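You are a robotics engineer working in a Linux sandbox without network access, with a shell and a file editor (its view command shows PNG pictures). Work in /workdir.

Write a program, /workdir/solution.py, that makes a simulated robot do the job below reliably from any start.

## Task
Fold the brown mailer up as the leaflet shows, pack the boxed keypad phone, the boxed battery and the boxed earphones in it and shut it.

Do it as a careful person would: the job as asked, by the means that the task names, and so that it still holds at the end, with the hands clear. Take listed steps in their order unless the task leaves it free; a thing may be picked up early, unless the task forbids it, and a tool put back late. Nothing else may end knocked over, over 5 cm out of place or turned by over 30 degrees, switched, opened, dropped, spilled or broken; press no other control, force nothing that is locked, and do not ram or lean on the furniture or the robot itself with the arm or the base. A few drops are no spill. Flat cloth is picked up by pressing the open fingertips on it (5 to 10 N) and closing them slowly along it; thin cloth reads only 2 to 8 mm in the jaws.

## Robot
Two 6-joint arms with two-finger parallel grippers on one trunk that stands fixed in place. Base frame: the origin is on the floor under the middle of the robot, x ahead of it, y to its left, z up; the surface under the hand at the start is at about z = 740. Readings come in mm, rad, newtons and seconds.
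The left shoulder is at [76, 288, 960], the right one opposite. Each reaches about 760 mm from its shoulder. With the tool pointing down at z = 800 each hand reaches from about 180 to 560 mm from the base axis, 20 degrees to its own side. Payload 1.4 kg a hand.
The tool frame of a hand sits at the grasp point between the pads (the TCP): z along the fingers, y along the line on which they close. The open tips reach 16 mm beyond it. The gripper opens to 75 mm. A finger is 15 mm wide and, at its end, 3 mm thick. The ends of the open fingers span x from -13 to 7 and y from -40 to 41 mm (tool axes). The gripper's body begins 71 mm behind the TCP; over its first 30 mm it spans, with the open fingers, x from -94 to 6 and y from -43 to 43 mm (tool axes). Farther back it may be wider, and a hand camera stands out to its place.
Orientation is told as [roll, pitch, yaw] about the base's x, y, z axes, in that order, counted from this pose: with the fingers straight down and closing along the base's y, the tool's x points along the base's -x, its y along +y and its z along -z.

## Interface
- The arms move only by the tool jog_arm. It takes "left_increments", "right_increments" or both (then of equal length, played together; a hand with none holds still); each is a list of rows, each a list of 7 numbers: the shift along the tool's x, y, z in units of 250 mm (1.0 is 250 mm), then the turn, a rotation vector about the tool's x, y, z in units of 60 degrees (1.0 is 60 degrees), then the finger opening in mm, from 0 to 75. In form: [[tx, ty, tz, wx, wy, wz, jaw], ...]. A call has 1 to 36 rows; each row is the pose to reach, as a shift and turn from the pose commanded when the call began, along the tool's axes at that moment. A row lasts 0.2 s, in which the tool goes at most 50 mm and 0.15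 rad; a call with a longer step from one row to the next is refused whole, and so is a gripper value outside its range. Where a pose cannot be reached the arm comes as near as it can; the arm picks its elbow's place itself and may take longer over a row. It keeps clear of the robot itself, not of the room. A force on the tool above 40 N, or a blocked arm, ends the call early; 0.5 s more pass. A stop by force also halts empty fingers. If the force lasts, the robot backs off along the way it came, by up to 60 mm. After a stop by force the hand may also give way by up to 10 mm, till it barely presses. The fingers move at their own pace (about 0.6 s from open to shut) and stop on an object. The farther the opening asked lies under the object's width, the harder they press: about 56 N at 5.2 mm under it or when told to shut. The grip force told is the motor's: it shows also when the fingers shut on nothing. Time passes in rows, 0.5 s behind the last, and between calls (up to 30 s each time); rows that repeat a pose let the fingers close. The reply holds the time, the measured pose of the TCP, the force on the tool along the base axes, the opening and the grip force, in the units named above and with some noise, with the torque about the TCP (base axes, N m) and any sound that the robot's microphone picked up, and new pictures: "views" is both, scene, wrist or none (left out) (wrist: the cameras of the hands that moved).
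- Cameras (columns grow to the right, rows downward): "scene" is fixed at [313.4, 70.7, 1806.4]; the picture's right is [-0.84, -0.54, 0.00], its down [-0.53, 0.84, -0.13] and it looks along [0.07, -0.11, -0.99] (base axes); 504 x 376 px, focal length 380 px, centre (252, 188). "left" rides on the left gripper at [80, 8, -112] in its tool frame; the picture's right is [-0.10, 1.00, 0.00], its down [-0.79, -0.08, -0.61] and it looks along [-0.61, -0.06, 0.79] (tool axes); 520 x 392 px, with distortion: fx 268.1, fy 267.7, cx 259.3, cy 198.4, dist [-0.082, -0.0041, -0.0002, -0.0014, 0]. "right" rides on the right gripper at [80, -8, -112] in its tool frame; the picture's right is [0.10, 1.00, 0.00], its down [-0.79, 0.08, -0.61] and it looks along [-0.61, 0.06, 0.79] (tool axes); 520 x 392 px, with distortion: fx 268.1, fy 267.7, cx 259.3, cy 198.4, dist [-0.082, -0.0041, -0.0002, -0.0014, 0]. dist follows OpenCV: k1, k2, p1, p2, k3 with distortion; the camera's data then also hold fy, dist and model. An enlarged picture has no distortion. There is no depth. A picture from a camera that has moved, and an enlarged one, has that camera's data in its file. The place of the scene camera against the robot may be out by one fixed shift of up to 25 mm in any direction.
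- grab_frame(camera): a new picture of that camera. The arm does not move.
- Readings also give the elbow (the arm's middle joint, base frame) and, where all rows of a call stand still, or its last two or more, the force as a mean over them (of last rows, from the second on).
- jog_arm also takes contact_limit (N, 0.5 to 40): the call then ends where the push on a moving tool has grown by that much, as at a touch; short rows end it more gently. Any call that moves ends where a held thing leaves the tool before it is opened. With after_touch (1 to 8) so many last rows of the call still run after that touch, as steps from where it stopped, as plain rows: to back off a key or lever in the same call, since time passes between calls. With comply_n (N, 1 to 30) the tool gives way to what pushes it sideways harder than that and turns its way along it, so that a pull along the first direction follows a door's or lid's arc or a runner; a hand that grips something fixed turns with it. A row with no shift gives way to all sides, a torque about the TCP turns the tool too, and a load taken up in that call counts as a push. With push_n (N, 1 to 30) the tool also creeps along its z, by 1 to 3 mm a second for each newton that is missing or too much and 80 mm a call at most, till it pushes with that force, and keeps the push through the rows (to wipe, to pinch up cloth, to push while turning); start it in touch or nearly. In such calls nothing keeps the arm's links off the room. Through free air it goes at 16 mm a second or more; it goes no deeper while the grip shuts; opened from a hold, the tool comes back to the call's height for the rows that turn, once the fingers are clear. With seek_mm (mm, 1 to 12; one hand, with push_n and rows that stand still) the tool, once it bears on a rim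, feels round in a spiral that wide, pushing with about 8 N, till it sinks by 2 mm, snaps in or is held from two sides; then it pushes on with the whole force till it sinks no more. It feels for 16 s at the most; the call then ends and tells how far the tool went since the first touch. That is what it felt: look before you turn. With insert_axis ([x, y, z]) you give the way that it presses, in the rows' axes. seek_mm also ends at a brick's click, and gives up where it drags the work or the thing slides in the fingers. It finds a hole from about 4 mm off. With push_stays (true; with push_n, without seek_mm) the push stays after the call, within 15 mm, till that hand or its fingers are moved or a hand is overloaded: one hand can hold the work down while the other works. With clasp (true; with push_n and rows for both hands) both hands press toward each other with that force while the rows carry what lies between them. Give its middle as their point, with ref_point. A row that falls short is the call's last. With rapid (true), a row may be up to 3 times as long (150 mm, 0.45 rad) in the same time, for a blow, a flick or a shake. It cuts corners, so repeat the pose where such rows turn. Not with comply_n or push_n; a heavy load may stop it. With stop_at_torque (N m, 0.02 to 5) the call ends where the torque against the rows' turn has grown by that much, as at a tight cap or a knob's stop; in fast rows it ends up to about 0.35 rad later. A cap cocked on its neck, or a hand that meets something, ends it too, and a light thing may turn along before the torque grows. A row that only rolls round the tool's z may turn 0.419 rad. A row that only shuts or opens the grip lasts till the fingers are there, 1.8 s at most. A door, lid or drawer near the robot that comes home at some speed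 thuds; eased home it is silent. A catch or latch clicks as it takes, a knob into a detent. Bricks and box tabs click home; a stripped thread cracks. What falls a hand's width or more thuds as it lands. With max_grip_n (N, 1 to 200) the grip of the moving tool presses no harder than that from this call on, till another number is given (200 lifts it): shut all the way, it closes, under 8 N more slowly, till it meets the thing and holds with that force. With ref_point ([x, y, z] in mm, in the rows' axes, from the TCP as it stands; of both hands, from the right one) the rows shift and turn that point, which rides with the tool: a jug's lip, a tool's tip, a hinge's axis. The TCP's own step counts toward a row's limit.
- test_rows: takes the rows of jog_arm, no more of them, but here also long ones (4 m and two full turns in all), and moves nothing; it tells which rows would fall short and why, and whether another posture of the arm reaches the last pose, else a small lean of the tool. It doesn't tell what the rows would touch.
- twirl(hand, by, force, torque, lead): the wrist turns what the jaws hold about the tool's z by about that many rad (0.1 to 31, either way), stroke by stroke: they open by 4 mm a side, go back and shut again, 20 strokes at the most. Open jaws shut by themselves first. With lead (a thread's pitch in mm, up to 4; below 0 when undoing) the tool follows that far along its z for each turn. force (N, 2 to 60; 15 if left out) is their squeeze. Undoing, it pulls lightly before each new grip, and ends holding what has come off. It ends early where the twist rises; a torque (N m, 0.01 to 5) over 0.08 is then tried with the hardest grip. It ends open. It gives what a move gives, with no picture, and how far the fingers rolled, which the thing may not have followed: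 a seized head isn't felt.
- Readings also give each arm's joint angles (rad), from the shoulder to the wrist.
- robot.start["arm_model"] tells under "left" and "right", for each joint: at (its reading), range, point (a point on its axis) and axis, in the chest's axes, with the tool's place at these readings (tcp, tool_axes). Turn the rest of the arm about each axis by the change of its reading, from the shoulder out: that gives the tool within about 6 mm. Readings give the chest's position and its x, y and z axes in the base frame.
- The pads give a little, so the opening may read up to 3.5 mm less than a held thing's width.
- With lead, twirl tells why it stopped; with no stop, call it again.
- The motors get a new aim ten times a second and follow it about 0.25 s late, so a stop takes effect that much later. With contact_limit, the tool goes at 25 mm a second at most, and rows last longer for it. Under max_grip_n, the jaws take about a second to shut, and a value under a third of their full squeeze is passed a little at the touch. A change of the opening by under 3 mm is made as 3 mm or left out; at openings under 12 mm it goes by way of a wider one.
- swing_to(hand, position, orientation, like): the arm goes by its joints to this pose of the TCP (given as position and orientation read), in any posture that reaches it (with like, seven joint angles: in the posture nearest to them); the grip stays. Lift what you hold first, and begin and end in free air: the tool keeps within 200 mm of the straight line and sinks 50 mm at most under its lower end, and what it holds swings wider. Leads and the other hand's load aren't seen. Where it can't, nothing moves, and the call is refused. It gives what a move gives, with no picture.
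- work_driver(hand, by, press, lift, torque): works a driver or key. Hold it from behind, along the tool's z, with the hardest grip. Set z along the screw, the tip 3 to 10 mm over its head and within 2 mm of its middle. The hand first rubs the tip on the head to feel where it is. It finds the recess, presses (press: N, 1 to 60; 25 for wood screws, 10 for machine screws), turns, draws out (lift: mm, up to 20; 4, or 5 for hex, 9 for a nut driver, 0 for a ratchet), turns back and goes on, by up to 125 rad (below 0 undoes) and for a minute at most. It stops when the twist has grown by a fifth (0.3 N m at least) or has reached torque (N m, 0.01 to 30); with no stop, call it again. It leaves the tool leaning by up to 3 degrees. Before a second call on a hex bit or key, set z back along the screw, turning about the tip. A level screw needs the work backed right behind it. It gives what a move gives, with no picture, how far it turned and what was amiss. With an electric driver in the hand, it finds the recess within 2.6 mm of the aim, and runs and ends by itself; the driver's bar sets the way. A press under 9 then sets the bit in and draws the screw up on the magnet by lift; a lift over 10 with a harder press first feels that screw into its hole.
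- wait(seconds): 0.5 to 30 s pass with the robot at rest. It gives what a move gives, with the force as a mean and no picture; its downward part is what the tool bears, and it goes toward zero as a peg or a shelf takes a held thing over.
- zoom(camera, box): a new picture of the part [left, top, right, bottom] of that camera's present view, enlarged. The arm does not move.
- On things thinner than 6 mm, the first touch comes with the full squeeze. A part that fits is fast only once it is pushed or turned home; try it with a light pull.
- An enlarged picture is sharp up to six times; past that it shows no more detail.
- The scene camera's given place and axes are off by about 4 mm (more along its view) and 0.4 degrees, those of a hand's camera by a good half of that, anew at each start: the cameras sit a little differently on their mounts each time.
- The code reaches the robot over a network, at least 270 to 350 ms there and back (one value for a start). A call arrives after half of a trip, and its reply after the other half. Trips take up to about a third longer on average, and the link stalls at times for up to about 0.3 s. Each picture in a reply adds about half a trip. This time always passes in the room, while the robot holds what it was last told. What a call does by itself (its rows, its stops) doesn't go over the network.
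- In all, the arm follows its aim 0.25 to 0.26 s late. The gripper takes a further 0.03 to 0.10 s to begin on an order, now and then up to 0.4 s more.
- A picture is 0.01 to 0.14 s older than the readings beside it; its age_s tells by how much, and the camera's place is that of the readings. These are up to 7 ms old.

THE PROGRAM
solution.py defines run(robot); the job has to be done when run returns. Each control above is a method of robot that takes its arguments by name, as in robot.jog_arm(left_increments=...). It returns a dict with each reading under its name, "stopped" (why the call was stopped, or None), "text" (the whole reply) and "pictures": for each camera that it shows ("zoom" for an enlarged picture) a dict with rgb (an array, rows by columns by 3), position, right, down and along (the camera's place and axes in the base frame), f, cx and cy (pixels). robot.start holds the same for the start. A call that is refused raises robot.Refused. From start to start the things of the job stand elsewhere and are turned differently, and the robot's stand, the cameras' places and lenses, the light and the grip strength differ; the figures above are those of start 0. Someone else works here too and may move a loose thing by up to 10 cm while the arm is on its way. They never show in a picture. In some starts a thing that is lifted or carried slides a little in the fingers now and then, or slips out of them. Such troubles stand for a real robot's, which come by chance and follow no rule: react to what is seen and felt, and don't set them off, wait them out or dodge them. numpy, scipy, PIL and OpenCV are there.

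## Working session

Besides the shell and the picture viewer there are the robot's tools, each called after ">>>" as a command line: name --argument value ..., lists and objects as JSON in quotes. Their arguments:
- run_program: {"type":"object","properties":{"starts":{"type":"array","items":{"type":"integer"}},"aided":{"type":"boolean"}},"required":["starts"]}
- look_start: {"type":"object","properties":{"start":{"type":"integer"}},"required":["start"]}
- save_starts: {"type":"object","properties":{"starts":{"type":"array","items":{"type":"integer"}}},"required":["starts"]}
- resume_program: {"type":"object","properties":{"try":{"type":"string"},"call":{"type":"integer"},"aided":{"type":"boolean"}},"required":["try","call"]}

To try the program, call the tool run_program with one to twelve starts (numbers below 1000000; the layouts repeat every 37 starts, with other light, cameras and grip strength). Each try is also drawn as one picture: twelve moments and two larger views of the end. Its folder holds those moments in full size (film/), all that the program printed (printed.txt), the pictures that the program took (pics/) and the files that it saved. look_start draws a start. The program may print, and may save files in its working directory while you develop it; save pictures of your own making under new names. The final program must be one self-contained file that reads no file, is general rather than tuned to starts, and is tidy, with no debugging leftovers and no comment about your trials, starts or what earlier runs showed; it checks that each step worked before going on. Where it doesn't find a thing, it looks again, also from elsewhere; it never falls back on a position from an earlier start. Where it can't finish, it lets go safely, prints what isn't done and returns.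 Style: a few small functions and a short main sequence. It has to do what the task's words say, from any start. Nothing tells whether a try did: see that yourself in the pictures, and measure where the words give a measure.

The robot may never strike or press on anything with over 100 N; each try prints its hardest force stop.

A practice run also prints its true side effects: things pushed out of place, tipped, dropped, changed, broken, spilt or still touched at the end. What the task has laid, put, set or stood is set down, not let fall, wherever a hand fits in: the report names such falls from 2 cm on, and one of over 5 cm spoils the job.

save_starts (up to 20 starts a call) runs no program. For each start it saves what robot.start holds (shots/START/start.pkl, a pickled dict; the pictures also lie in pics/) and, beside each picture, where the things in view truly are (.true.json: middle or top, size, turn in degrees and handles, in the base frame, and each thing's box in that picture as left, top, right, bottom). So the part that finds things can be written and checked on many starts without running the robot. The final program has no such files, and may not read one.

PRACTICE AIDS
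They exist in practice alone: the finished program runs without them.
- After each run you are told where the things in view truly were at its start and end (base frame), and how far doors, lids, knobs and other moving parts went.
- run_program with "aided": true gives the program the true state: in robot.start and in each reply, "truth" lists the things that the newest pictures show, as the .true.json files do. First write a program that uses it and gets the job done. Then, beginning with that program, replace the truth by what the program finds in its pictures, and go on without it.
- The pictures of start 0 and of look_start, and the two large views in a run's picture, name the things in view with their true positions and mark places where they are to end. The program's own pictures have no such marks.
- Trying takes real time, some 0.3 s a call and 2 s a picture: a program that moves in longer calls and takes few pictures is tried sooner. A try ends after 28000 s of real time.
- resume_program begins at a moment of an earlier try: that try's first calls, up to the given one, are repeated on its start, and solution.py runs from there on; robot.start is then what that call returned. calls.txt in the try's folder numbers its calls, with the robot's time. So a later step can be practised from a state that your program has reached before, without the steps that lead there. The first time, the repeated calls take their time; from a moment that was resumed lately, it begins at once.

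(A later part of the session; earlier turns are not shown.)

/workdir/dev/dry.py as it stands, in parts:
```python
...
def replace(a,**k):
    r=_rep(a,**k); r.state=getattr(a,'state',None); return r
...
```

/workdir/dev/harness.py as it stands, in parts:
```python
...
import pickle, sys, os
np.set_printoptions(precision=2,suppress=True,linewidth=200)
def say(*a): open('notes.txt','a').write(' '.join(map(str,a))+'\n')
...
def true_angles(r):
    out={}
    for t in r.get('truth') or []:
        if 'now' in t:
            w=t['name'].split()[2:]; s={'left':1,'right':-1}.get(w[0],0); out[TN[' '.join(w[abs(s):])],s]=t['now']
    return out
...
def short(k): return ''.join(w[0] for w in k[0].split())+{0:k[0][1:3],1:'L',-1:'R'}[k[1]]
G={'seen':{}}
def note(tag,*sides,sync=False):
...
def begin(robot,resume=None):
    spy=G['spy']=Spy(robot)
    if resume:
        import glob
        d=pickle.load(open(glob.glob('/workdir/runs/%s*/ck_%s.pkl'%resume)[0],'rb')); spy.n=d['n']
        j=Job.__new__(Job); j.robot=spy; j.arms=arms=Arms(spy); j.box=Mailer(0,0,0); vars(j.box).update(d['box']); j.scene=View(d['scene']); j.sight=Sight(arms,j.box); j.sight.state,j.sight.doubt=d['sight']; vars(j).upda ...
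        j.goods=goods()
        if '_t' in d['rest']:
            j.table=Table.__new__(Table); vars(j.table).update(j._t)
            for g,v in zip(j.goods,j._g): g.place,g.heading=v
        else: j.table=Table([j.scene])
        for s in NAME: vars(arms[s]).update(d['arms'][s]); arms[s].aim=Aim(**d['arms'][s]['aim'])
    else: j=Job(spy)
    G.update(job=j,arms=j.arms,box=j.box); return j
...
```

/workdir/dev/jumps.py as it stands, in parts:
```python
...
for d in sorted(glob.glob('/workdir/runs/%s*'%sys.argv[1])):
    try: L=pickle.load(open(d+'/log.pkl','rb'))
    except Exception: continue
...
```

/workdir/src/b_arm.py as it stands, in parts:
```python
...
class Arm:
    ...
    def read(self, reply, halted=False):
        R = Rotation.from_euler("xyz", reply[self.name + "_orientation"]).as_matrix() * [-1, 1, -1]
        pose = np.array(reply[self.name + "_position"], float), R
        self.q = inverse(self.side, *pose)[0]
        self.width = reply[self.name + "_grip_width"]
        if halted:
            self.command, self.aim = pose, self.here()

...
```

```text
truly, parts that move: brown mailer right front ear turns from 90 (shut) to 0 (open) degrees: -0 at the start, -70.8 to 154.5 on the way, 81.1 at the end; brown mailer front wall turns from 90 (shut) to 0 (open) degrees: 0 at the start, -0.1 to 158.9 on the way, 90 at the end; brown mailer right lid wing turns from 90 (shut) to 0 (open) degrees: 0 at the start, 0 to 0.1 on the way, 0 at the end; brown mailer right outer wall turns from 90 (shut) to 0 (open) degrees: -0 at the start, -0.1 to 1.5 on the way, 0.4 at the end; brown mailer right back ear turns from 90 (shut) to 0 (open) degrees: 0 at the start, -33.8 to 151.4 on the way, 79 at the end; brown mailer right wall top turns from 90 (shut) to 0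 (open) degrees: -0 at the start, -0.1 to 0.7 on the way, 0.2 at the end; brown mailer right inner wall turns from 90 (shut) to 0 (open) degrees: 0 at the start, 0 to 0.1 on the way, -0 at the end; brown mailer left front ear turns from 90 (shut) to 0 (open) degrees: -0 at the start, -70.8 to 153.9 on the way, 86.8 at the end
Trouble: a finger is caught
FAILED folding the left wall 665

start 54: the program ran to its end; ended at 1249 s after 689 calls; force stops 0; side effects: none; picture: runs/064_start54/film.png
truly, at the start (base frame, mm): brown mailer middle [415.0, -141.0, 741.0], turned -74.0 degrees; boxed keypad phone middle [332.0, 307.0, 749.0], turned 115.0 degrees; brown mailer inside top [419.0, -140.0, 743.0], turned -74.0 degrees; boxed battery middle [231.0, -201.0, 748.0], turned -85.0 degrees; boxed earphones middle [311.0, -433.0, 748.0], turned -157.0 degrees; brown mailer left front ear middle [295.0, -50.0, 741.0], turned to -0.0 degrees (shut 90.0, open 0.0); brown mailer left inner wall middle [359.0, 50.0, 741.0], turned to 0.0 degrees (shut 90.0, open 0.0); brown mailer left wall top middle [369.0, 17.0, 741.0], turned to 0.0 degrees (shut 90.0, open 0.0); brown mailer left outer wall middle [378.0, -16.0, 741.0], turned to -0.0 degrees (shut 90.0, open 0.0); brown mailer right front ear middle [363.0, -282.0, 741.0], turned to -0.0 degrees (shut 90.0, open 0.0); brown mailer front wall middle [328.0, -166.0, 741.0], turned to 0.0 degrees (shut 90.0, open 0.0); brown mailer right outer wall middle [451.0, -266.0, 741.0], turned to -0.0 degrees (shut 90.0, open 0.0); brown mailer right wall top middle [461.0, -299.0, 741.0], turned to 0.0 degrees (shut 90.0, open 0.0); brown mailer left back ear middle [466.0, 0.0, 741.0], turned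 to 0.0 degrees (shut 90.0, open 0.0); brown mailer right inner wall middle [470.0, -332.0, 741.0], turned to 0.0 degrees (shut 90.0, open 0.0); brown mailer right back ear middle [534.0, -232.0, 741.0], turned to 0.0 degrees (shut 90.0, open 0.0)
truly, at the end (base frame, mm): brown mailer middle [422.0, -14.0, 741.0], turned -89.0 degrees; boxed keypad phone middle [325.0, 373.0, 749.0], turned 179.0 degrees; brown mailer inside top [426.0, -14.0, 743.0], turned -89.0 degrees; boxed battery middle [423.0, -426.0, 748.0], turned -180.0 degrees; boxed earphones middle [311.0, -433.0, 748.0], turned -157.0 degrees; brown mailer right inner wall middle [424.0, -213.0, 742.0], turned to -0.0 degrees (shut 90.0, open 0.0); brown mailer right wall top middle [424.0, -179.0, 742.0], turned to 0.2 degrees (shut 90.0, open 0.0); brown mailer left wall top middle [420.0, 124.0, 794.0], turned to 28.5 degrees (shut 90.0, open 0.0); brown mailer right front ear middle [390.0, -114.0, 772.0], turned to 80.2 degrees (shut 90.0, open 0.0); brown mailer left inner wall middle [420.0, 98.0, 813.0], turned to 69.9 degrees (shut 90.0, open 0.0); brown mailer right outer wall middle [423.0, -144.0, 742.0], turned to 0.4 degrees (shut 90.0, open 0.0); brown mailer left outer wall middle [420.0, 104.0, 766.0], turned to 51.5 degrees (shut 90.0, open 0.0); brown mailer left front ear middle [388.0, 82.0, 772.0], turned to 86.8 degrees (shut 90.0, open 0.0); brown mailer right lid wing middle [496.0, -124.0, 862.0], turned to 0.0 degrees (shut 90.0, open 0.0); brown mailer left lid wing middle [493.0, 97.0, 862.0], turned to 1.3 degrees (shut 90.0, open 0.0); brown mailer right back ear middle [460.0, -114.0, 775.0], turned to 79.4 degrees (shut 90.0, open 0.0)
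truly, parts that move: brown mailer left front ear turns from 90 (shut) to 0 (open) degrees: -0 at the start, -69.3 to 154.8 on the way, 86.8 at the end; brown mailer left inner wall turns from 90 (shut) to 0 (open) degrees: 0 at the start, 0 to 116.9 on the way, 69.9 at the end; brown mailer left wall top turns from 90 (shut) to 0 (open) degrees: 0 at the start, -0.1 to 92.4 on the way, 28.5 at the end; brown mailer left outer wall turns from 90 (shut) to 0 (open) degrees: -0 at the start, -5.9 to 90.4 on the way, 51.5 at the end; brown mailer right front ear turns from 90 (shut) to 0 (open) degrees: -0 at the start, -69.3 to 154.5 on the way, 80.2 at the end; brown mailer front wall turns from 90 (shut) to 0 (open) degrees: 0 at the start, 0 to 158.4 on the way, 89.9 at the end; brown mailer right outer wall turns from 90 (shut) to 0 (open) degrees: -0 at the start, -0.1 to 1.4 on the way, 0.4 at the end; brown mailer right wall top turns from 90 (shut) to 0 (open) degrees: 0 at the start, -0.1 to 0.7 on the way, 0.2 at the end
Trouble: a finger is caught
Trouble: a finger is caught
Trouble: a finger is caught
FAILED folding the left wall 689
```

```bash
cd /workdir; for d in runs/064_*; do echo $d $(grep -E '^   real' $d/notes.txt | awk '{print $2}' | tr '\n' ' '); done; cat > dev/sec.sh <<'E'
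#!/bin/bash
# dev/sec.sh 064 37 6 [lines]: section 6 of the notes
sed -n "/^## $3 /,/^== checkpoint s$3 /p" /workdir/runs/$1_start$2/notes.txt | cut -c1-${5:-190} | head -${4:-60}
E
chmod +x dev/sec.sh; dev/sec.sh 064 49 6 50
```

```text
runs/064_start37 59 395 737 1137 1473 1957
runs/064_start38 56 260 572 882 1157 1436
runs/064_start39 59 715
runs/064_start42 56 278 601 1008 1294 1559 1999
runs/064_start45 66 253 586
runs/064_start46 62 314 654 977 1305 1605
runs/064_start49 62 211 552 916 1224 1534
runs/064_start54 63 233 559 875 1157 1449
runs/064_start56 60 206 638
runs/064_start57 65 282 606 913 1219 1499
runs/064_start68 55 135 471 782 1098 1390 1813 2281 2358 2411 2468 2598 2769 2934
runs/064_start71 55 276 735 1076 1357 1662 2143 2605 2702 2764 2823 3095 3275 3436 3587
## 6 folding the left wall
302  see 541 (423.7 -10.6) -0.3 /(426 -17) -1 oL=0.6/0.3
306  see 260 (423.6 -10.0) -0.4 /(425 -17) -1 bac=73.8/73.4
316 square l(49 122 118) F(-1.3 0.3 -0.1) r(-61 47 38) F(0.3 -1.8 -13.0) w3 M(425 -17) h-1 t2 wL=6.1 fro=92.3 bac=92.3
317 off l(76 185 117) F(0.3 -0.0 0.2) M(425 -17) h-1 t0 fro=90.4 wL=1.5 bac=84 lid=1.4
320 lifted l(-33 146 114) F(-0.3 -1.1 0.5) w56 r(-61 47 38) F(0.4 -1.8 -13.1) w3 M(426 -17) h-1 t0 iL=8.5 rL=13.7 feL=87.3 oL=55.5 beL=81.9 bac=82.2
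322  see 252 (422.7 -7.0) -0.5 /(426 -17) -1 oL=24.1/None rL=6.5/5.2
324 under l(-21 213 42) F(0.4 -1.4 -0.7)  iL=1 rL=5.2 oL=23.7 feL=83.6 beL=80.5
336 88 25 l(-23 83 115) F(-0.1 -0.8 -0.7)  iL=4.3 rL=9.5 feL=89.8 oL=90.3 beL=89.9 bac=80.2
342 90 90 l(-19 46 69) F(0.5 0.1 -3.9) w58  rL=75.2 iL=17.2 oL=87.7
346 90 130 l(-22 52 36) F(-0.3 1.3 -1.7) w46  iL=56.7 rL=77.4
349 90 160 l(-21 72 24) F(0.6 1.1 -3.0) w27  iL=83 oL=88.8
350 14 l(-20 89 24) F(-0.0 0.8 -0.0) w14  iL=100.4 rL=72.6
351 shut l(-21 89 24) F(0.1 0.9 -1.5) w14  
352 slid l(-30 93 4) F(-2.9 2.6 -6.5) w9 M(425 -16) h-1 t0 iL=109.7 rL=70.4
353 eased l(-27 92 5) F(1.7 0.7 -3.7) w9  
354 up l(-21 92 88) F(0.1 0.0 0.7) w20 M(426 -16) h-1 t0 iL=63.7 rL=43.9 feL=87.1 oL=51.2 beL=81.1 bac=81.7
356  see 327 (422.0 -5.2) -0.2 /(426 -16) -1 oL=48.7/50.7
357  see 334 (421.9 -5.4) -0.1 /(426 -16) -1 oL=68.3/50.7 rL=60.3/43.8 iL=40.3/63.6
361  see 183 (420.7 -5.4) -0.3 /(424 -16) -1 bac=86.4/81.1
370 square l(48 122 119) F(-2.5 -0.6 -0.8) r(-60 48 37) F(-0.1 -1.6 -12.1) w3 M(423 -15) h-1 t2 wL=6.1 fro=92.3 beL=87.1 oL=48.4 bac=90.5 feL=88.3
371 off l(77 185 118) F(0.5 -0.3 0.0) M(423 -15) h-1 t0 fro=90 wL=1.5 bac=83.9 beL=81.2 feL=86.6
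372 again l(-20 74 87) F(0.4 -1.0 -1.1) w74  
373 72 100 l(-21 67 72) F(-0.6 -0.1 -0.1) w58  iL=67 rL=46.2 feL=87.7 oL=62 beL=83.4 bac=81.9
375 90 100 l(-22 49 62) F(-0.3 -0.9 -2.1) w55  rL=44.8 feL=88.9 oL=79.6 beL=108.2 bac=83.6
377 90 120 l(-23 50 42) F(0.4 -0.1 -2.5) w50  iL=83 rL=48.4 oL=83.7 beL=88.6 bac=85.1
378 90 130 l(-22 53 36) F(0.4 0.5 -2.0) w46  iL=87.5 rL=50.2 oL=85.4
379 90 140 l(-22 59 30) F(0.0 0.4 -1.0) w40  iL=88.7 oL=87 rL=57.9
380 90 150 l(-21 65 25) F(-0.2 0.8 -0.2) w34  iL=92.1 oL=87.9 rL=61.7
382 90 160 l(-21 73 23) F(-0.1 1.2 -0.3) w27  iL=97.9 rL=65.3
383 14 l(-21 89 22) F(-0.3 0.7 0.9) w14  iL=105.4 rL=68.5
384 shut l(-21 91 21) F(-0.4 0.9 0.1) w9  iL=111.2
385 slid l(-25 92 16) F(-1.3 1.4 -13.1) w9  iL=109.9 rL=70.1
386 eased l(-21 91 17) F(0.3 0.8 -2.3) w9  
387 up l(-25 90 88) F(0.3 0.4 0.4) w20 M(424 -15) h-1 t0 iL=65.6 feL=87 rL=43.8 oL=51.3 beL=81.4 bac=83.1
389  see 381 (419.5 -3.4) 0.0 /(423 -15) -1 oL=48.4/50.8
390  see 360 (419.3 -3.5) 0.1 /(423 -15) -1 oL=48.5/50.8 rL=55.3/43.8 iL=54.5/65.5
394  see 202 (418.9 -3.8) -0.0 /(423 -15) -1 bac=85.5/82.5
403 square l(48 123 118) F(-2.6 -0.6 -0.5) r(-60 47 38) F(0.2 -2.0 -13.3) w3 M(422 -14) h0 t3 wL=7.1 fro=92.3 beL=87.2 oL=48.9 bac=90.6 feL=88.3
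404 off l(74 186 117) F(0.5 -0.4 -0.0) M(422 -14) h0 t0 fro=90 wL=1.5 bac=83.9 beL=81.3 feL=86.6
405 again l(-22 98 82) F(0.1 -0.2 -0.2) w75  
408 72 109 l(-22 64 68) F(0.6 -2.1 -3.1) w58  iL=68.7 rL=46 feL=87.9 oL=65.1 beL=99.3 bac=82.8
415 90 109 l(-21 47 58) F(2.1 -2.4 -7.4) w55  iL=69.9 rL=43.8 feL=89 oL=81.3 beL=133.2 bac=91.9
419 90 120 l(-21 48 57) F(4.5 -2.7 -12.5) w54  iL=79.1 rL=35.8 beL=129.7 wL=2.8
423 90 130 l(-20 51 55) F(5.4 -2.5 -15.0) w49  iL=106.5 rL=10 oL=83.7 beL=122
427 90 140 l(-19 56 54) F(5.9 -3.0 -17.2) w44 M(423 -15) h-1 t0 iL=116.8 rL=1.2 beL=115.8 wL=2.1
431 90 150 l(-17 61 54) F(6.7 -3.5 -19.3) w38 M(424 -15) h-1 t0 iL=121.1 rL=-0.2 beL=109.3
435 90 160 l(-16 69 52) F(7.0 -3.8 -20.4) w29  iL=130 beL=89.4 wL=4
436 14 l(-16 83 52) F(5.4 -0.6 -15.0) w22  rL=-5.4 iL=138.3 oL=87.7 wL=9.6
437 shut l(-16 84 52) F(5.3 -0.7 -16.5) w23  rL=-2 iL=136.3 wL=12.4
```

```bash
cd /workdir; cat > dev/side.py <<'E'
import pickle,sys,numpy as np,glob,re
exec(open('/workdir/dev/harness.py').read().split("G={'seen'")[0].replace('np.set_print','TABLE=740;np.set_print'))
for d in sorted(glob.glob('/workdir/runs/%s_*'%sys.argv[1])):
    L={r['n']:r for r in pickle.load(open(d+'/log.pkl','rb'))}; cur={}; st={}
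    for n in sorted(L): cur.update(true_angles(L[n])); st[n]=dict(cur)
    out=[];cnt=0
    for l in open(d+'/notes.txt'):
        m=re.match(r'(\d+) (under|again|88 25|90 90|90 130|90 160|14|shut|slid|7|up|on|push) ([lr])\(([^)]*)\) F\(([^)]*)\)( w\d+)?',l)
        if 'heard' in l and out: out.append('C'*l.count('click'))
        if not m: continue
        n=int(m[1]); s=1 if m[3]=='l' else -1; a=st[n]
        if m[2] in('under','again'):
            if out and out[0][0]!='a': print(d[-2:],' '.join(out))
            out=['%s%s'%(m[2][0],m[3])]
        elif not out: continue
        elif m[2]=='88 25': out.append('b%.0f f%.0f'%(a['back',0],a['front',0]))
        elif m[2] in('up',): out.append('| up o%.0f r%.0f'%(a['outer',s],a['rim',s]))
        elif m[2] in('on','push'): out.append('%s r%.0f'%(m[2],a['rim',s]))
        else: out.append('| %s b%.0f r%.0f i%.0f'%(m[2][-3:].strip(),a['back',0],a['rim',s],a['inner',s])+(m[6] or '' if m[2] in('shut','slid') else '')+(' z'+m[4].split()[2] if m[2]=='slid' else ''))
    if out and out[0][0]!='a': print(d[-2:],' '.join(out))
E
python dev/side.py 064; python dev/side.py 063
```

```text
37 ul b84 f90 | 90 b82 r68 i24 | 130 b84 r90 i46 | 160 b86 r97 i65 | 14 b86 r76 i94 | hut b86 r77 i94 w16 | lid b86 r76 i94 w16 z20 | up o51 r54
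38 ul b81 f90 | 90 b82 r63 i29 | 130 b83 r86 i48 | 160 b85 r93 i68 | 14 b85 r71 i104 | hut b85 r70 i105 w13 | lid b85 r70 i105 w13 z16 | up o90 r70
42 ul b84 f90 | 90 b82 r64 i27 | 130 b83 r87 i48 | 160 b85 r93 i68 | 14 b85 r71 i103 | hut b85 r69 i111 w9 | lid b85 r71 i109 w9 z21 | up o90 r75 CC on r81 push r82
42 ur b88 f90 | 90 b88 r82 i12 | 130 b88 r96 i37 | 160 b88 r99 i60 | 14 b88 r70 i106 | hut b88 r70 i107 w12 | lid b88 r70 i107 w12 z12 | up o90 r70 on r70 push r70 on r70 push r70 on r70 push r70 on r70 push r88
46 ul b82 f89 | 90 b82 r65 i26 | 130 b83 r84 i54 | 160 b84 r91 i68 | 14 b84 r71 i104 | hut b84 r70 i105 w13 | lid b84 r70 i105 w13 z16 | up o90 r70 on r70 push r69 on r53 push r46
46 ul b88 f90 | 90 b88 r55 i67 | 130 b88 r56 i67
46 ul b88 f90 | 90 b88 r29 i97 | 130 b88 r24 i79 | 160 b88 r22 i78 | 14 b88 r20 i76 | hut b88 r20 i75 w3 | lid b88 r20 i75 w3 z16 | up o27 r18
49 ul b80 f90 | 90 b81 r75 i17 | 130 b82 r77 i57 | 160 b82 r78 i83 | 14 b83 r73 i100 | hut b83 r72 i101 w14 | lid b83 r70 i110 w9 z4 | up o51 r44
54 ul b82 f90 | 90 b82 r65 i28 | 130 b84 r83 i54 | 160 b85 r92 i69 | 14 b84 r70 i104 | hut b84 r70 i105 w12 | lid b84 r70 i105 w13 z17 | up o90 r70 on r70 push r42 on r53 push r51
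54 ul b87 f90 | 90 b87 r39 i85 | 130 b87 r39 i85
54 ul b87 f90 | 90 b87 r38 i85 | 130 b87 r38 i85
57 ul b84 f90 | 90 b82 r66 i26 | 130 b84 r84 i50 | 160 b85 r92 i68 | 14 b85 r71 i104 | hut b85 r70 i110 w9 | lid b85 r70 i110 w9 z21 | up o77 r50
68 ul b82 f90 | 90 b82 r64 i26 | 130 b84 r82 i52 | 160 b85 r93 i67 | 14 b85 r70 i107 | hut b85 r69 i111 w9 CC | lid b87 r80 i100 w9 z19 | up o90 r80 on r80 push r81
68 ur b88 f90 | 90 b88 r85 i10 | 130 b88 r98 i33 | 160 b88 r99 i61 CC | 14 b88 r80 i99 | hut b88 r81 i99 w9 | lid b88 r81 i99 w9 z18 | up o90 r81 on r81 push r83 | up o90 r81
71 ul b83 f89 | 90 b83 r86 i12 | 130 b84 r90 i43 | 160 b86 r98 i61 | 14 b86 r69 i109 | hut b86 r70 i110 w9 | lid b86 r80 i100 w9 z20 | up o90 r80 CC on r81 push r82
71 ur b88 f89 | 90 b88 r88 i8 | 130 b88 r99 i32 | 160 b88 r98 i61 CC | 14 b88 r80 i99 | hut b88 r81 i99 w9 | lid b88 r83 i97 w9 z13 | up o90 r83 on r83 push r86 | up o90 r82
t0 ul b84 f90 | 90 b82 r84 i13 | 130 b83 r85 i49 | 160 b84 r89 i72 | 7 b84 r68 i112 | up o51 r51 on r53 push r53 on r53 push r51 on r54 push r43
12 ul b85 f90 | 90 b85 r86 i12 | 130 b87 r98 i36 | 160 b87 r98 i61 | 7 b87 r73 i107 | up o90 r79 CC on r81 push r82
12 ur b88 f90 | 90 b88 r89 i9 | 130 b88 r98 i34 | 160 b88 r99 i59 | 7 b88 r74 i106 | up o90 r80 CC on r82 push r83
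```

```bash
cd /workdir; cat > dev/foot.py <<'E'
import pickle,sys,numpy as np,glob,re
exec(open('/workdir/dev/harness.py').read().split("G={'seen'")[0].replace('np.set_print','TABLE=740;np.set_print'))
for d in sorted(sum((glob.glob('/workdir/runs/%s*'%a) for a in sys.argv[1:]),[])):
    try: L={r['n']:r for r in pickle.load(open(d+'/log.pkl','rb'))}
    except Exception: continue
    cur={}; st={}
    for n in sorted(L): cur.update(true_angles(L[n])); st[n]=dict(cur)
    for s in (1,-1):
        out=[];last=None
        for n in st:
            a=st[n]
            if ('inner',s) not in a or ('rim',s) not in a or ('outer',s) not in a: continue
            o,r,i=np.radians([a['outer',s],a['rim',s],a['inner',s]])
            y=98.2+63.1*np.cos(o)+6.8*np.cos(o+r)+62.9*np.cos(o+r+i); z=1.5+63.1*np.sin(o)+6.8*np.sin(o+r)+62.9*np.sin(o+r+i)
            if z<8 and 80<y<100:
                t='%.1f,%.1f'%(y,z)
                if not last or abs(y-last[0])+abs(z-last[1])>.15: out.append('%d:%s'%(n,t)); last=y,z
        if out: print(d[-11:],s,' '.join(out[:9]))
E
python dev/foot.py 064 063 05
```

```text
050_start30 1 339:82.6,4.4 340:91.9,3.6 341:90.7,3.2 345:90.6,3.0 346:91.9,2.7 352:90.6,2.7
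051_start30 1 337:90.6,3.3 338:90.7,3.2 339:92.0,3.1 340:90.8,3.1 345:90.7,2.9
051_start30 -1 398:82.8,4.3 399:91.8,2.8 400:90.7,2.8
052_start30 1 408:90.6,2.9 470:90.8,2.9
052_start30 -1 403:90.7,2.8 445:90.6,1.6 449:90.6,1.4 469:90.8,1.2
053_start30 1 403:90.7,2.9
053_start30 -1 403:90.7,2.8
054_start30 1 403:90.7,2.9 461:90.7,2.7 465:90.7,2.3 467:90.8,2.2
054_start30 -1 403:90.7,2.8 447:90.6,1.6 453:90.6,1.4 454:90.7,1.3 456:90.6,1.4 461:91.6,1.2 469:90.6,1.3 473:90.8,1.2 502:90.6,1.3
055_start30 1 450:90.7,2.9
055_start30 -1 446:90.6,2.8 492:90.7,2.8 499:90.7,1.7 501:90.6,1.6 504:90.7,1.6 514:90.6,1.4
056_start30 1 517:90.6,2.9
056_start30 -1 517:90.6,1.4
057_start30 1 517:90.6,2.9
057_start30 -1 517:90.6,1.4
058_start30 1 529:90.7,2.9
058_start30 -1 498:90.7,2.8 499:90.6,1.7 500:90.7,1.6 505:90.7,1.4 510:91.9,1.2 511:90.6,1.3 512:91.9,1.2 520:91.6,1.2 538:90.6,1.3
059_start30 1 536:90.6,2.9
059_start30 -1 498:90.7,2.8 499:90.7,1.4 502:90.6,1.4
/063_start0 1 358:85.3,4.3 359:91.9,4.3
063_start12 1 372:80.9,4.4 373:91.9,3.7 374:90.7,3.1 375:90.8,3.0 378:90.7,2.8 379:91.9,2.6 380:90.7,2.6 390:90.6,2.7
063_start12 -1 431:91.9,3.6 432:90.6,3.0 433:90.7,2.9 436:90.7,2.7 437:91.9,2.5 438:90.7,2.5 483:90.8,2.5
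064_start37 1 469:80.9,4.4 470:81.1,4.4 471:81.4,4.4 472:81.7,4.4 520:85.7,6.5 521:89.9,5.5 522:90.8,5.3 523:91.8,4.9 558:86.0,6.4
064_start38 1 362:85.3,4.3 363:85.9,4.3 365:86.3,4.3 366:86.5,4.3 367:86.9,4.3 368:86.6,4.3 462:87.3,4.8 463:91.8,4.3 465:91.9,4.2
064_start42 1 391:85.2,4.3 394:91.9,4.1 395:91.9,3.9 397:90.7,3.5 401:90.7,2.8 402:91.9,2.6 403:90.7,2.6 487:90.6,2.7
064_start42 -1 454:87.7,4.2 456:87.4,4.3 457:87.8,4.3 458:88.5,4.2 459:88.9,4.2 460:88.0,4.2 469:87.9,4.2 475:87.7,4.2 523:87.5,4.3
064_start46 1 356:85.8,4.3 359:86.5,4.3 361:86.9,4.3 362:86.7,4.3 366:86.4,4.3 487:82.0,7.7 682:85.3,6.5 683:91.8,5.3 684:91.8,5.0
064_start49 1 350:84.1,4.4 351:84.4,4.4 352:91.9,4.0 383:85.2,4.6 384:91.9,4.2 385:91.8,4.0 472:86.0,6.1 473:91.8,5.2 474:91.8,5.0
064_start54 1 356:85.4,4.3 357:86.1,4.3 358:86.3,4.3 359:86.6,4.3 361:87.1,4.3 466:87.3,5.2 467:91.8,4.6 469:91.9,4.5 573:86.2,5.3
064_start57 1 365:85.8,4.3 368:91.8,4.0 464:85.4,5.8 465:91.7,5.1 503:85.1,6.0 504:91.7,5.1 505:91.8,4.9 542:85.1,6.0 543:91.9,5.1
064_start68 1 341:88.1,4.2 344:91.8,4.1 345:91.8,2.9 347:90.6,3.0 352:91.8,2.7 353:90.7,2.8
064_start68 -1 405:90.7,2.9 408:91.9,2.8 411:90.7,2.8 415:90.6,2.8 416:91.9,2.6 417:90.7,2.5 426:90.6,2.6 463:90.8,2.5 578:90.5,2.5
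064_start71 1 389:90.3,4.1 392:91.8,4.1 393:91.9,2.9 395:90.8,3.0 399:90.6,2.8 400:91.9,2.6 401:90.7,2.6
064_start71 -1 453:90.6,2.9 456:91.9,2.8 457:91.8,2.6 459:90.7,2.6 464:91.9,2.1 465:90.6,2.1
```

```bash
cd /workdir; dev/sec.sh 064 39 2 34 170; echo; dev/sec.sh 064 45 3 16 230; echo; dev/sec.sh 064 56 3 22 230
```

```text
## 2 raising the back wall
153  see 445 (401.9 -20.9) -2.0 /(396 -17) -2 bac=0.1/None
160  see 38 (412.3 -30.2) 0.7 /(396 -17) -3 beL=12.5/0.0
160 TROUBLE the mailer is not where it was @raise_wall:1006 loosen_ear:906 measure:686 l(57 197 67) F(0.1 0.2 1.3) w75 r(11 39 3) F(0.6 -2.8 -17.0) M(396 -17) h-3 t0 
170  see 374 (407.8 -20.6) -2.9 /(396 -17) -3 
170 found 374 (407.8 -20.6) -2.9  
171  see 394 (401.4 -17.2) -2.0 /(396 -17) -3 bac=0.2/None
175 3 l(111 75 33) F(-0.0 0.3 0.8) w75  
194 pried l(84 90 46) F(0.3 0.2 1.2) w75  
196  see 124 (406.9 -26.6) -1.2 /(396 -17) -3 bac=2.6/0.0 beL=4.7/0.0
203  see 111 (410.5 -26.8) -0.7 /(397 -17) -3 beL=1.6/0.1
210  see 145 (410.0 -24.7) -1.0 /(397 -17) -3 beL=4.8/0.0
217  see 159 (408.9 -24.9) -1.2 /(397 -17) -3 beL=4.0/0.0
224  see 163 (408.7 -24.2) -1.3 /(397 -17) -3 beL=3.3/0.0
225 TROUBLE an ear does not come off the table @raise_wall:1006 loosen_ear:908 l(58 190 66) F(-0.1 0.4 0.9) w75 r(30 50 34) F(-0.3 0.1 0.6) M(397 -17) h-3 t0 
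235 found 385 (412.1 -21.6) -3.4  
236  see 472 (403.5 -20.5) -2.6 /(397 -17) -3 bac=0.1/None
243  see 181 (406.6 -23.1) -1.6 /(397 -17) -3 beL=2.9/1.0
250  see 181 (407.3 -22.3) -1.6 /(397 -17) -3 beL=6.7/5.2
257  see 191 (407.4 -21.8) -1.7 /(398 -17) -3 beL=9.7/9.1
261 3 l(107 89 13) F(1.0 -3.1 3.5) w75 M(398 -17) h-4 t0 beL=29.2 bac=3.2
280 pried l(83 91 45) F(-0.3 -0.6 1.2) w74 M(397 -16) h-3 t0 beL=87.3 bac=0.5
282  see 196 (407.1 -20.3) -1.3 /(397 -16) -3 bac=0.7/0.0 beL=60.0/50.9
286 3 l(105 86 13) F(1.1 -2.5 3.0) w75  beL=63.1 bac=3.4
305 pried l(83 90 45) F(0.0 -0.2 1.0) w74 M(398 -16) h-3 t0 beL=85.1 bac=0.2
307  see 197 (408.0 -20.5) -1.7 /(398 -16) -3 bac=0.8/0.0 beL=60.0/50.9
311 3 l(107 86 14) F(0.3 -1.9 3.1) w75  beL=68 bac=2.8
327 pried l(85 89 48) F(0.4 -0.4 1.6) w74 M(399 -16) h-3 t0 beL=84.5 bac=0.2
329  see 197 (409.2 -20.0) -2.1 /(399 -16) -3 bac=0.7/0.0 beL=60.0/50.9
333 3 l(106 86 14) F(0.7 -2.1 3.5) w75 M(399 -16) h-4 t0 beL=66 bac=3.8
350 pried l(85 89 44) F(-0.8 0.4 2.1) w75 M(400 -16) h-4 t0 beL=82.9 bac=0.3
352  see 198 (410.0 -20.0) -2.5 /(400 -16) -4 bac=0.6/0.0 beL=60.0/50.9
356 3 l(106 86 12) F(0.4 -1.8 3.3) w75  beL=65 bac=2.8
371 pried l(84 89 47) F(-0.3 0.3 1.6) w75  beL=85.4 bac=0.3

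## 3 raising the front wall
120  see 330 (404.7 -8.4) 7.7 /(396 -4) 8 fro=1.0/None
123  see 266 (445.3 -7.9) 2.9 /(437 -4) 3 fro=6.4/None
130  see 189 (444.0 -9.0) 3.3 /(436 -4) 3 feL=14.0/15.2
134 3 l(-109 94 11) F(0.4 -3.5 2.8) w75 M(436 -4) h3 t0 feL=21.4 bac=84.2 fro=10.6 beR=-16.3 lid=0.2 rL=-0.1
154 pried l(-71 91 47) F(3.7 -6.7 3.4) w75 M(439 -4) h2 t0 feL=44.7 fro=69.9
156  see 114 (447.1 -8.5) 2.0 /(439 -4) 2 fro=46.8/35.6 feL=15.2/24.0
  ! 158 left hand out of reach row 7 (row 7: the arm would meet the robot's body; short by 11.0 mm and 0.052 rad)
158 TROUBLE an arm met something unforeseen @raise_wall:1009 push_front:987 move:649 l(-117 167 27) F(0.0 0.0 0.0) r(31 25 33) F(0.0 -0.0 0.0) M(439 -3) h2 t0 feL=23.9 fro=35.6
168  see 224 (447.0 -7.2) 2.0 /(439 -3) 2 
168 found 224 (447.0 -7.2) 2.0  beL=-16.2
169  see 305 (447.6 -7.2) 2.1 /(439 -3) 2 fro=35.6/None
  ! 171 left hand out of reach row 8 (row 8: the arm would meet the robot's body; short by 4.0 mm and 0.017 rad)
171 TROUBLE an arm met something unforeseen @raise_wall:1009 push_front:987 move:649 l(-124 167 13) F(0.0 0.0 0.0) r(28 24 28) F(0.0 -0.0 0.0)  
181  see 226 (446.7 -7.1) 2.0 /(439 -3) 2 
181 found 226 (446.7 -7.1) 2.0  

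## 3 raising the front wall
134  see 263 (383.6 -3.1) 6.0 /(375 -7) 6 fro=54.0/None
137  see 222 (447.7 -8.4) 1.5 /(436 -13) 2 fro=52.0/None
  ! 139 left hand out of reach row 7 (row 7: the arm would meet the robot's body; short by 3.0 mm and 0.017 rad)
139 TROUBLE an arm met something unforeseen @raise_wall:1009 push_front:987 move:649 l(-114 167 27) F(0.0 0.0 0.0) r(27 26 31) F(0.0 -0.0 0.0) M(436 -13) h2 t0 bac=81.8 lid=0.2 beR=-14.2 rL=-0.1
  ! 141 left hand out of reach row 1 (row 1: the arm would meet the robot's body; short by 15.0 mm and 0.0 rad)
149  see 134 (444.8 -8.0) 1.9 /(436 -13) 2 
149 found 134 (444.8 -8.0) 1.9  
150  see 307 (444.9 -8.4) 2.0 /(436 -13) 2 fro=1.8/None
157  see 96 (444.4 -7.1) 2.2 /(436 -13) 2 feL=0.0/14.3
164  see 94 (444.3 -7.3) 2.2 /(436 -13) 2 feL=-0.3/33.3
171  see 96 (444.4 -7.2) 2.3 /(436 -13) 2 feL=0.0/37.2
178  see 97 (444.9 -6.7) 2.3 /(436 -13) 2 feL=0.0/38.5
179 TROUBLE an ear does not come off the table @raise_wall:1006 loosen_ear:908 l(-82 191 68) F(0.2 -0.0 0.9) w75 r(1 45 33) F(-0.7 0.4 1.7)  feL=38.5
189  see 143 (445.8 -8.0) 2.2 /(436 -13) 2 
189 found 143 (445.8 -8.0) 2.2  
190  see 291 (445.4 -7.6) 2.2 /(436 -13) 2 fro=42.4/None
  ! 192 left hand out of reach row 7 (row 7: the arm would meet the robot's body; short by 22.0 mm and 0.105 rad)
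192 TROUBLE an arm met something unforeseen @raise_wall:1009 push_front:987 move:649 l(-113 172 31) F(0.0 0.0 0.0) r(32 26 30) F(0.0 -0.0 0.0)  
202  see 142 (445.7 -7.8) 2.2 /(436 -13) 2 
202 found 142 (445.7 -7.8) 2.2  beL=-14.1
203  see 285 (445.5 -7.5) 2.2 /(436 -13) 2 fro=42.6/None
```

```bash
cd /workdir && ls && ls src dev runs | head -150 && wc -l src/*.py && cat mk
```

```text
__pycache__
dev
dry
mk
pics
runs
shots
solution.py
src
start0
dev:
a.png
an1.py
an2.py
an3.py
an4.py
an5.py
armfit.py
armfit2.py
b.png
c.png
c1.py
c2.py
cache
cal26.pkl
clear.py
dj.py
dry.py
e1.py
e10.py
e2.py
e3.py
e4.py
e5.py
e6.py
e6b.py
e7.py
e8.py
e9.py
ed.py
f_fold_old.py
fit0.py
foot.py
full.py
geo.py
harness.py
hist.py
jumps.py
kin.py
last_x3.py
lg.py
lib0.py
lib1.py
lib2.py
maps.py
mont.py
o1.py
p1.py
p10.py
p11.py
p12.py
p2.py
p3.py
p4.py
p5.py
p6.py
p7.py
p8.py
p9.py
plan.py
q1.py
q2.py
q3.py
q4.py
q5.py
rect.py
runner.py
sc0.png
sc1.png
sc2.png
sec.sh
side.py
src_063
t_kin.py
tops.py
tops2.py
tr.py
v1.py
v2.py
v3.py
v4.py
v5.py
v6.py
v7.py
v8.py
views.pkl
x1.py
x10.py
x11.py
x12.py
x13.py
x14.py
x15.py
x16.py
x17.py
x18.py
x19.py
x2.py
x20.py
x21.py
x22.py
x23.py
x24.py
x3.py
x4.py
x5.py
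x6.py
x7.py
x8.py
x9.py
zone.npy
zone.png

runs:
003_start21
004_start21
005_start26
006_start26
007_start26
008_start26
009_start26
010_start26
011_start26
012_start26
013_start26
014_start26
015_start26
016_start26
018_start26
019_start26
020_start26
021_start26
022_start12
022_start26
022_start35
022_start8
023_start22
023_start30
023_start9
024_start12
024_start26
025_start30
026_start30
027_start30
028_start30
029_start30
030_start30
031_start30
032_start30
033_start30
   84 src/a_kin.py
  145 src/b_arm.py
   68 src/c_box.py
  331 src/d_see.py
  172 src/e_job.py
  245 src/f_fold.py
  113 src/g_sides.py
  200 src/h_goods.py
   84 src/i_lid.py
   66 src/j_main.py
 1508 total
#!/bin/bash
# ./mk x1 : build solution.py from an experiment
cd /workdir; cat src/*.py dev/harness.py dev/$1.py dev/runner.py > solution.py; python -m py_compile solution.py
```

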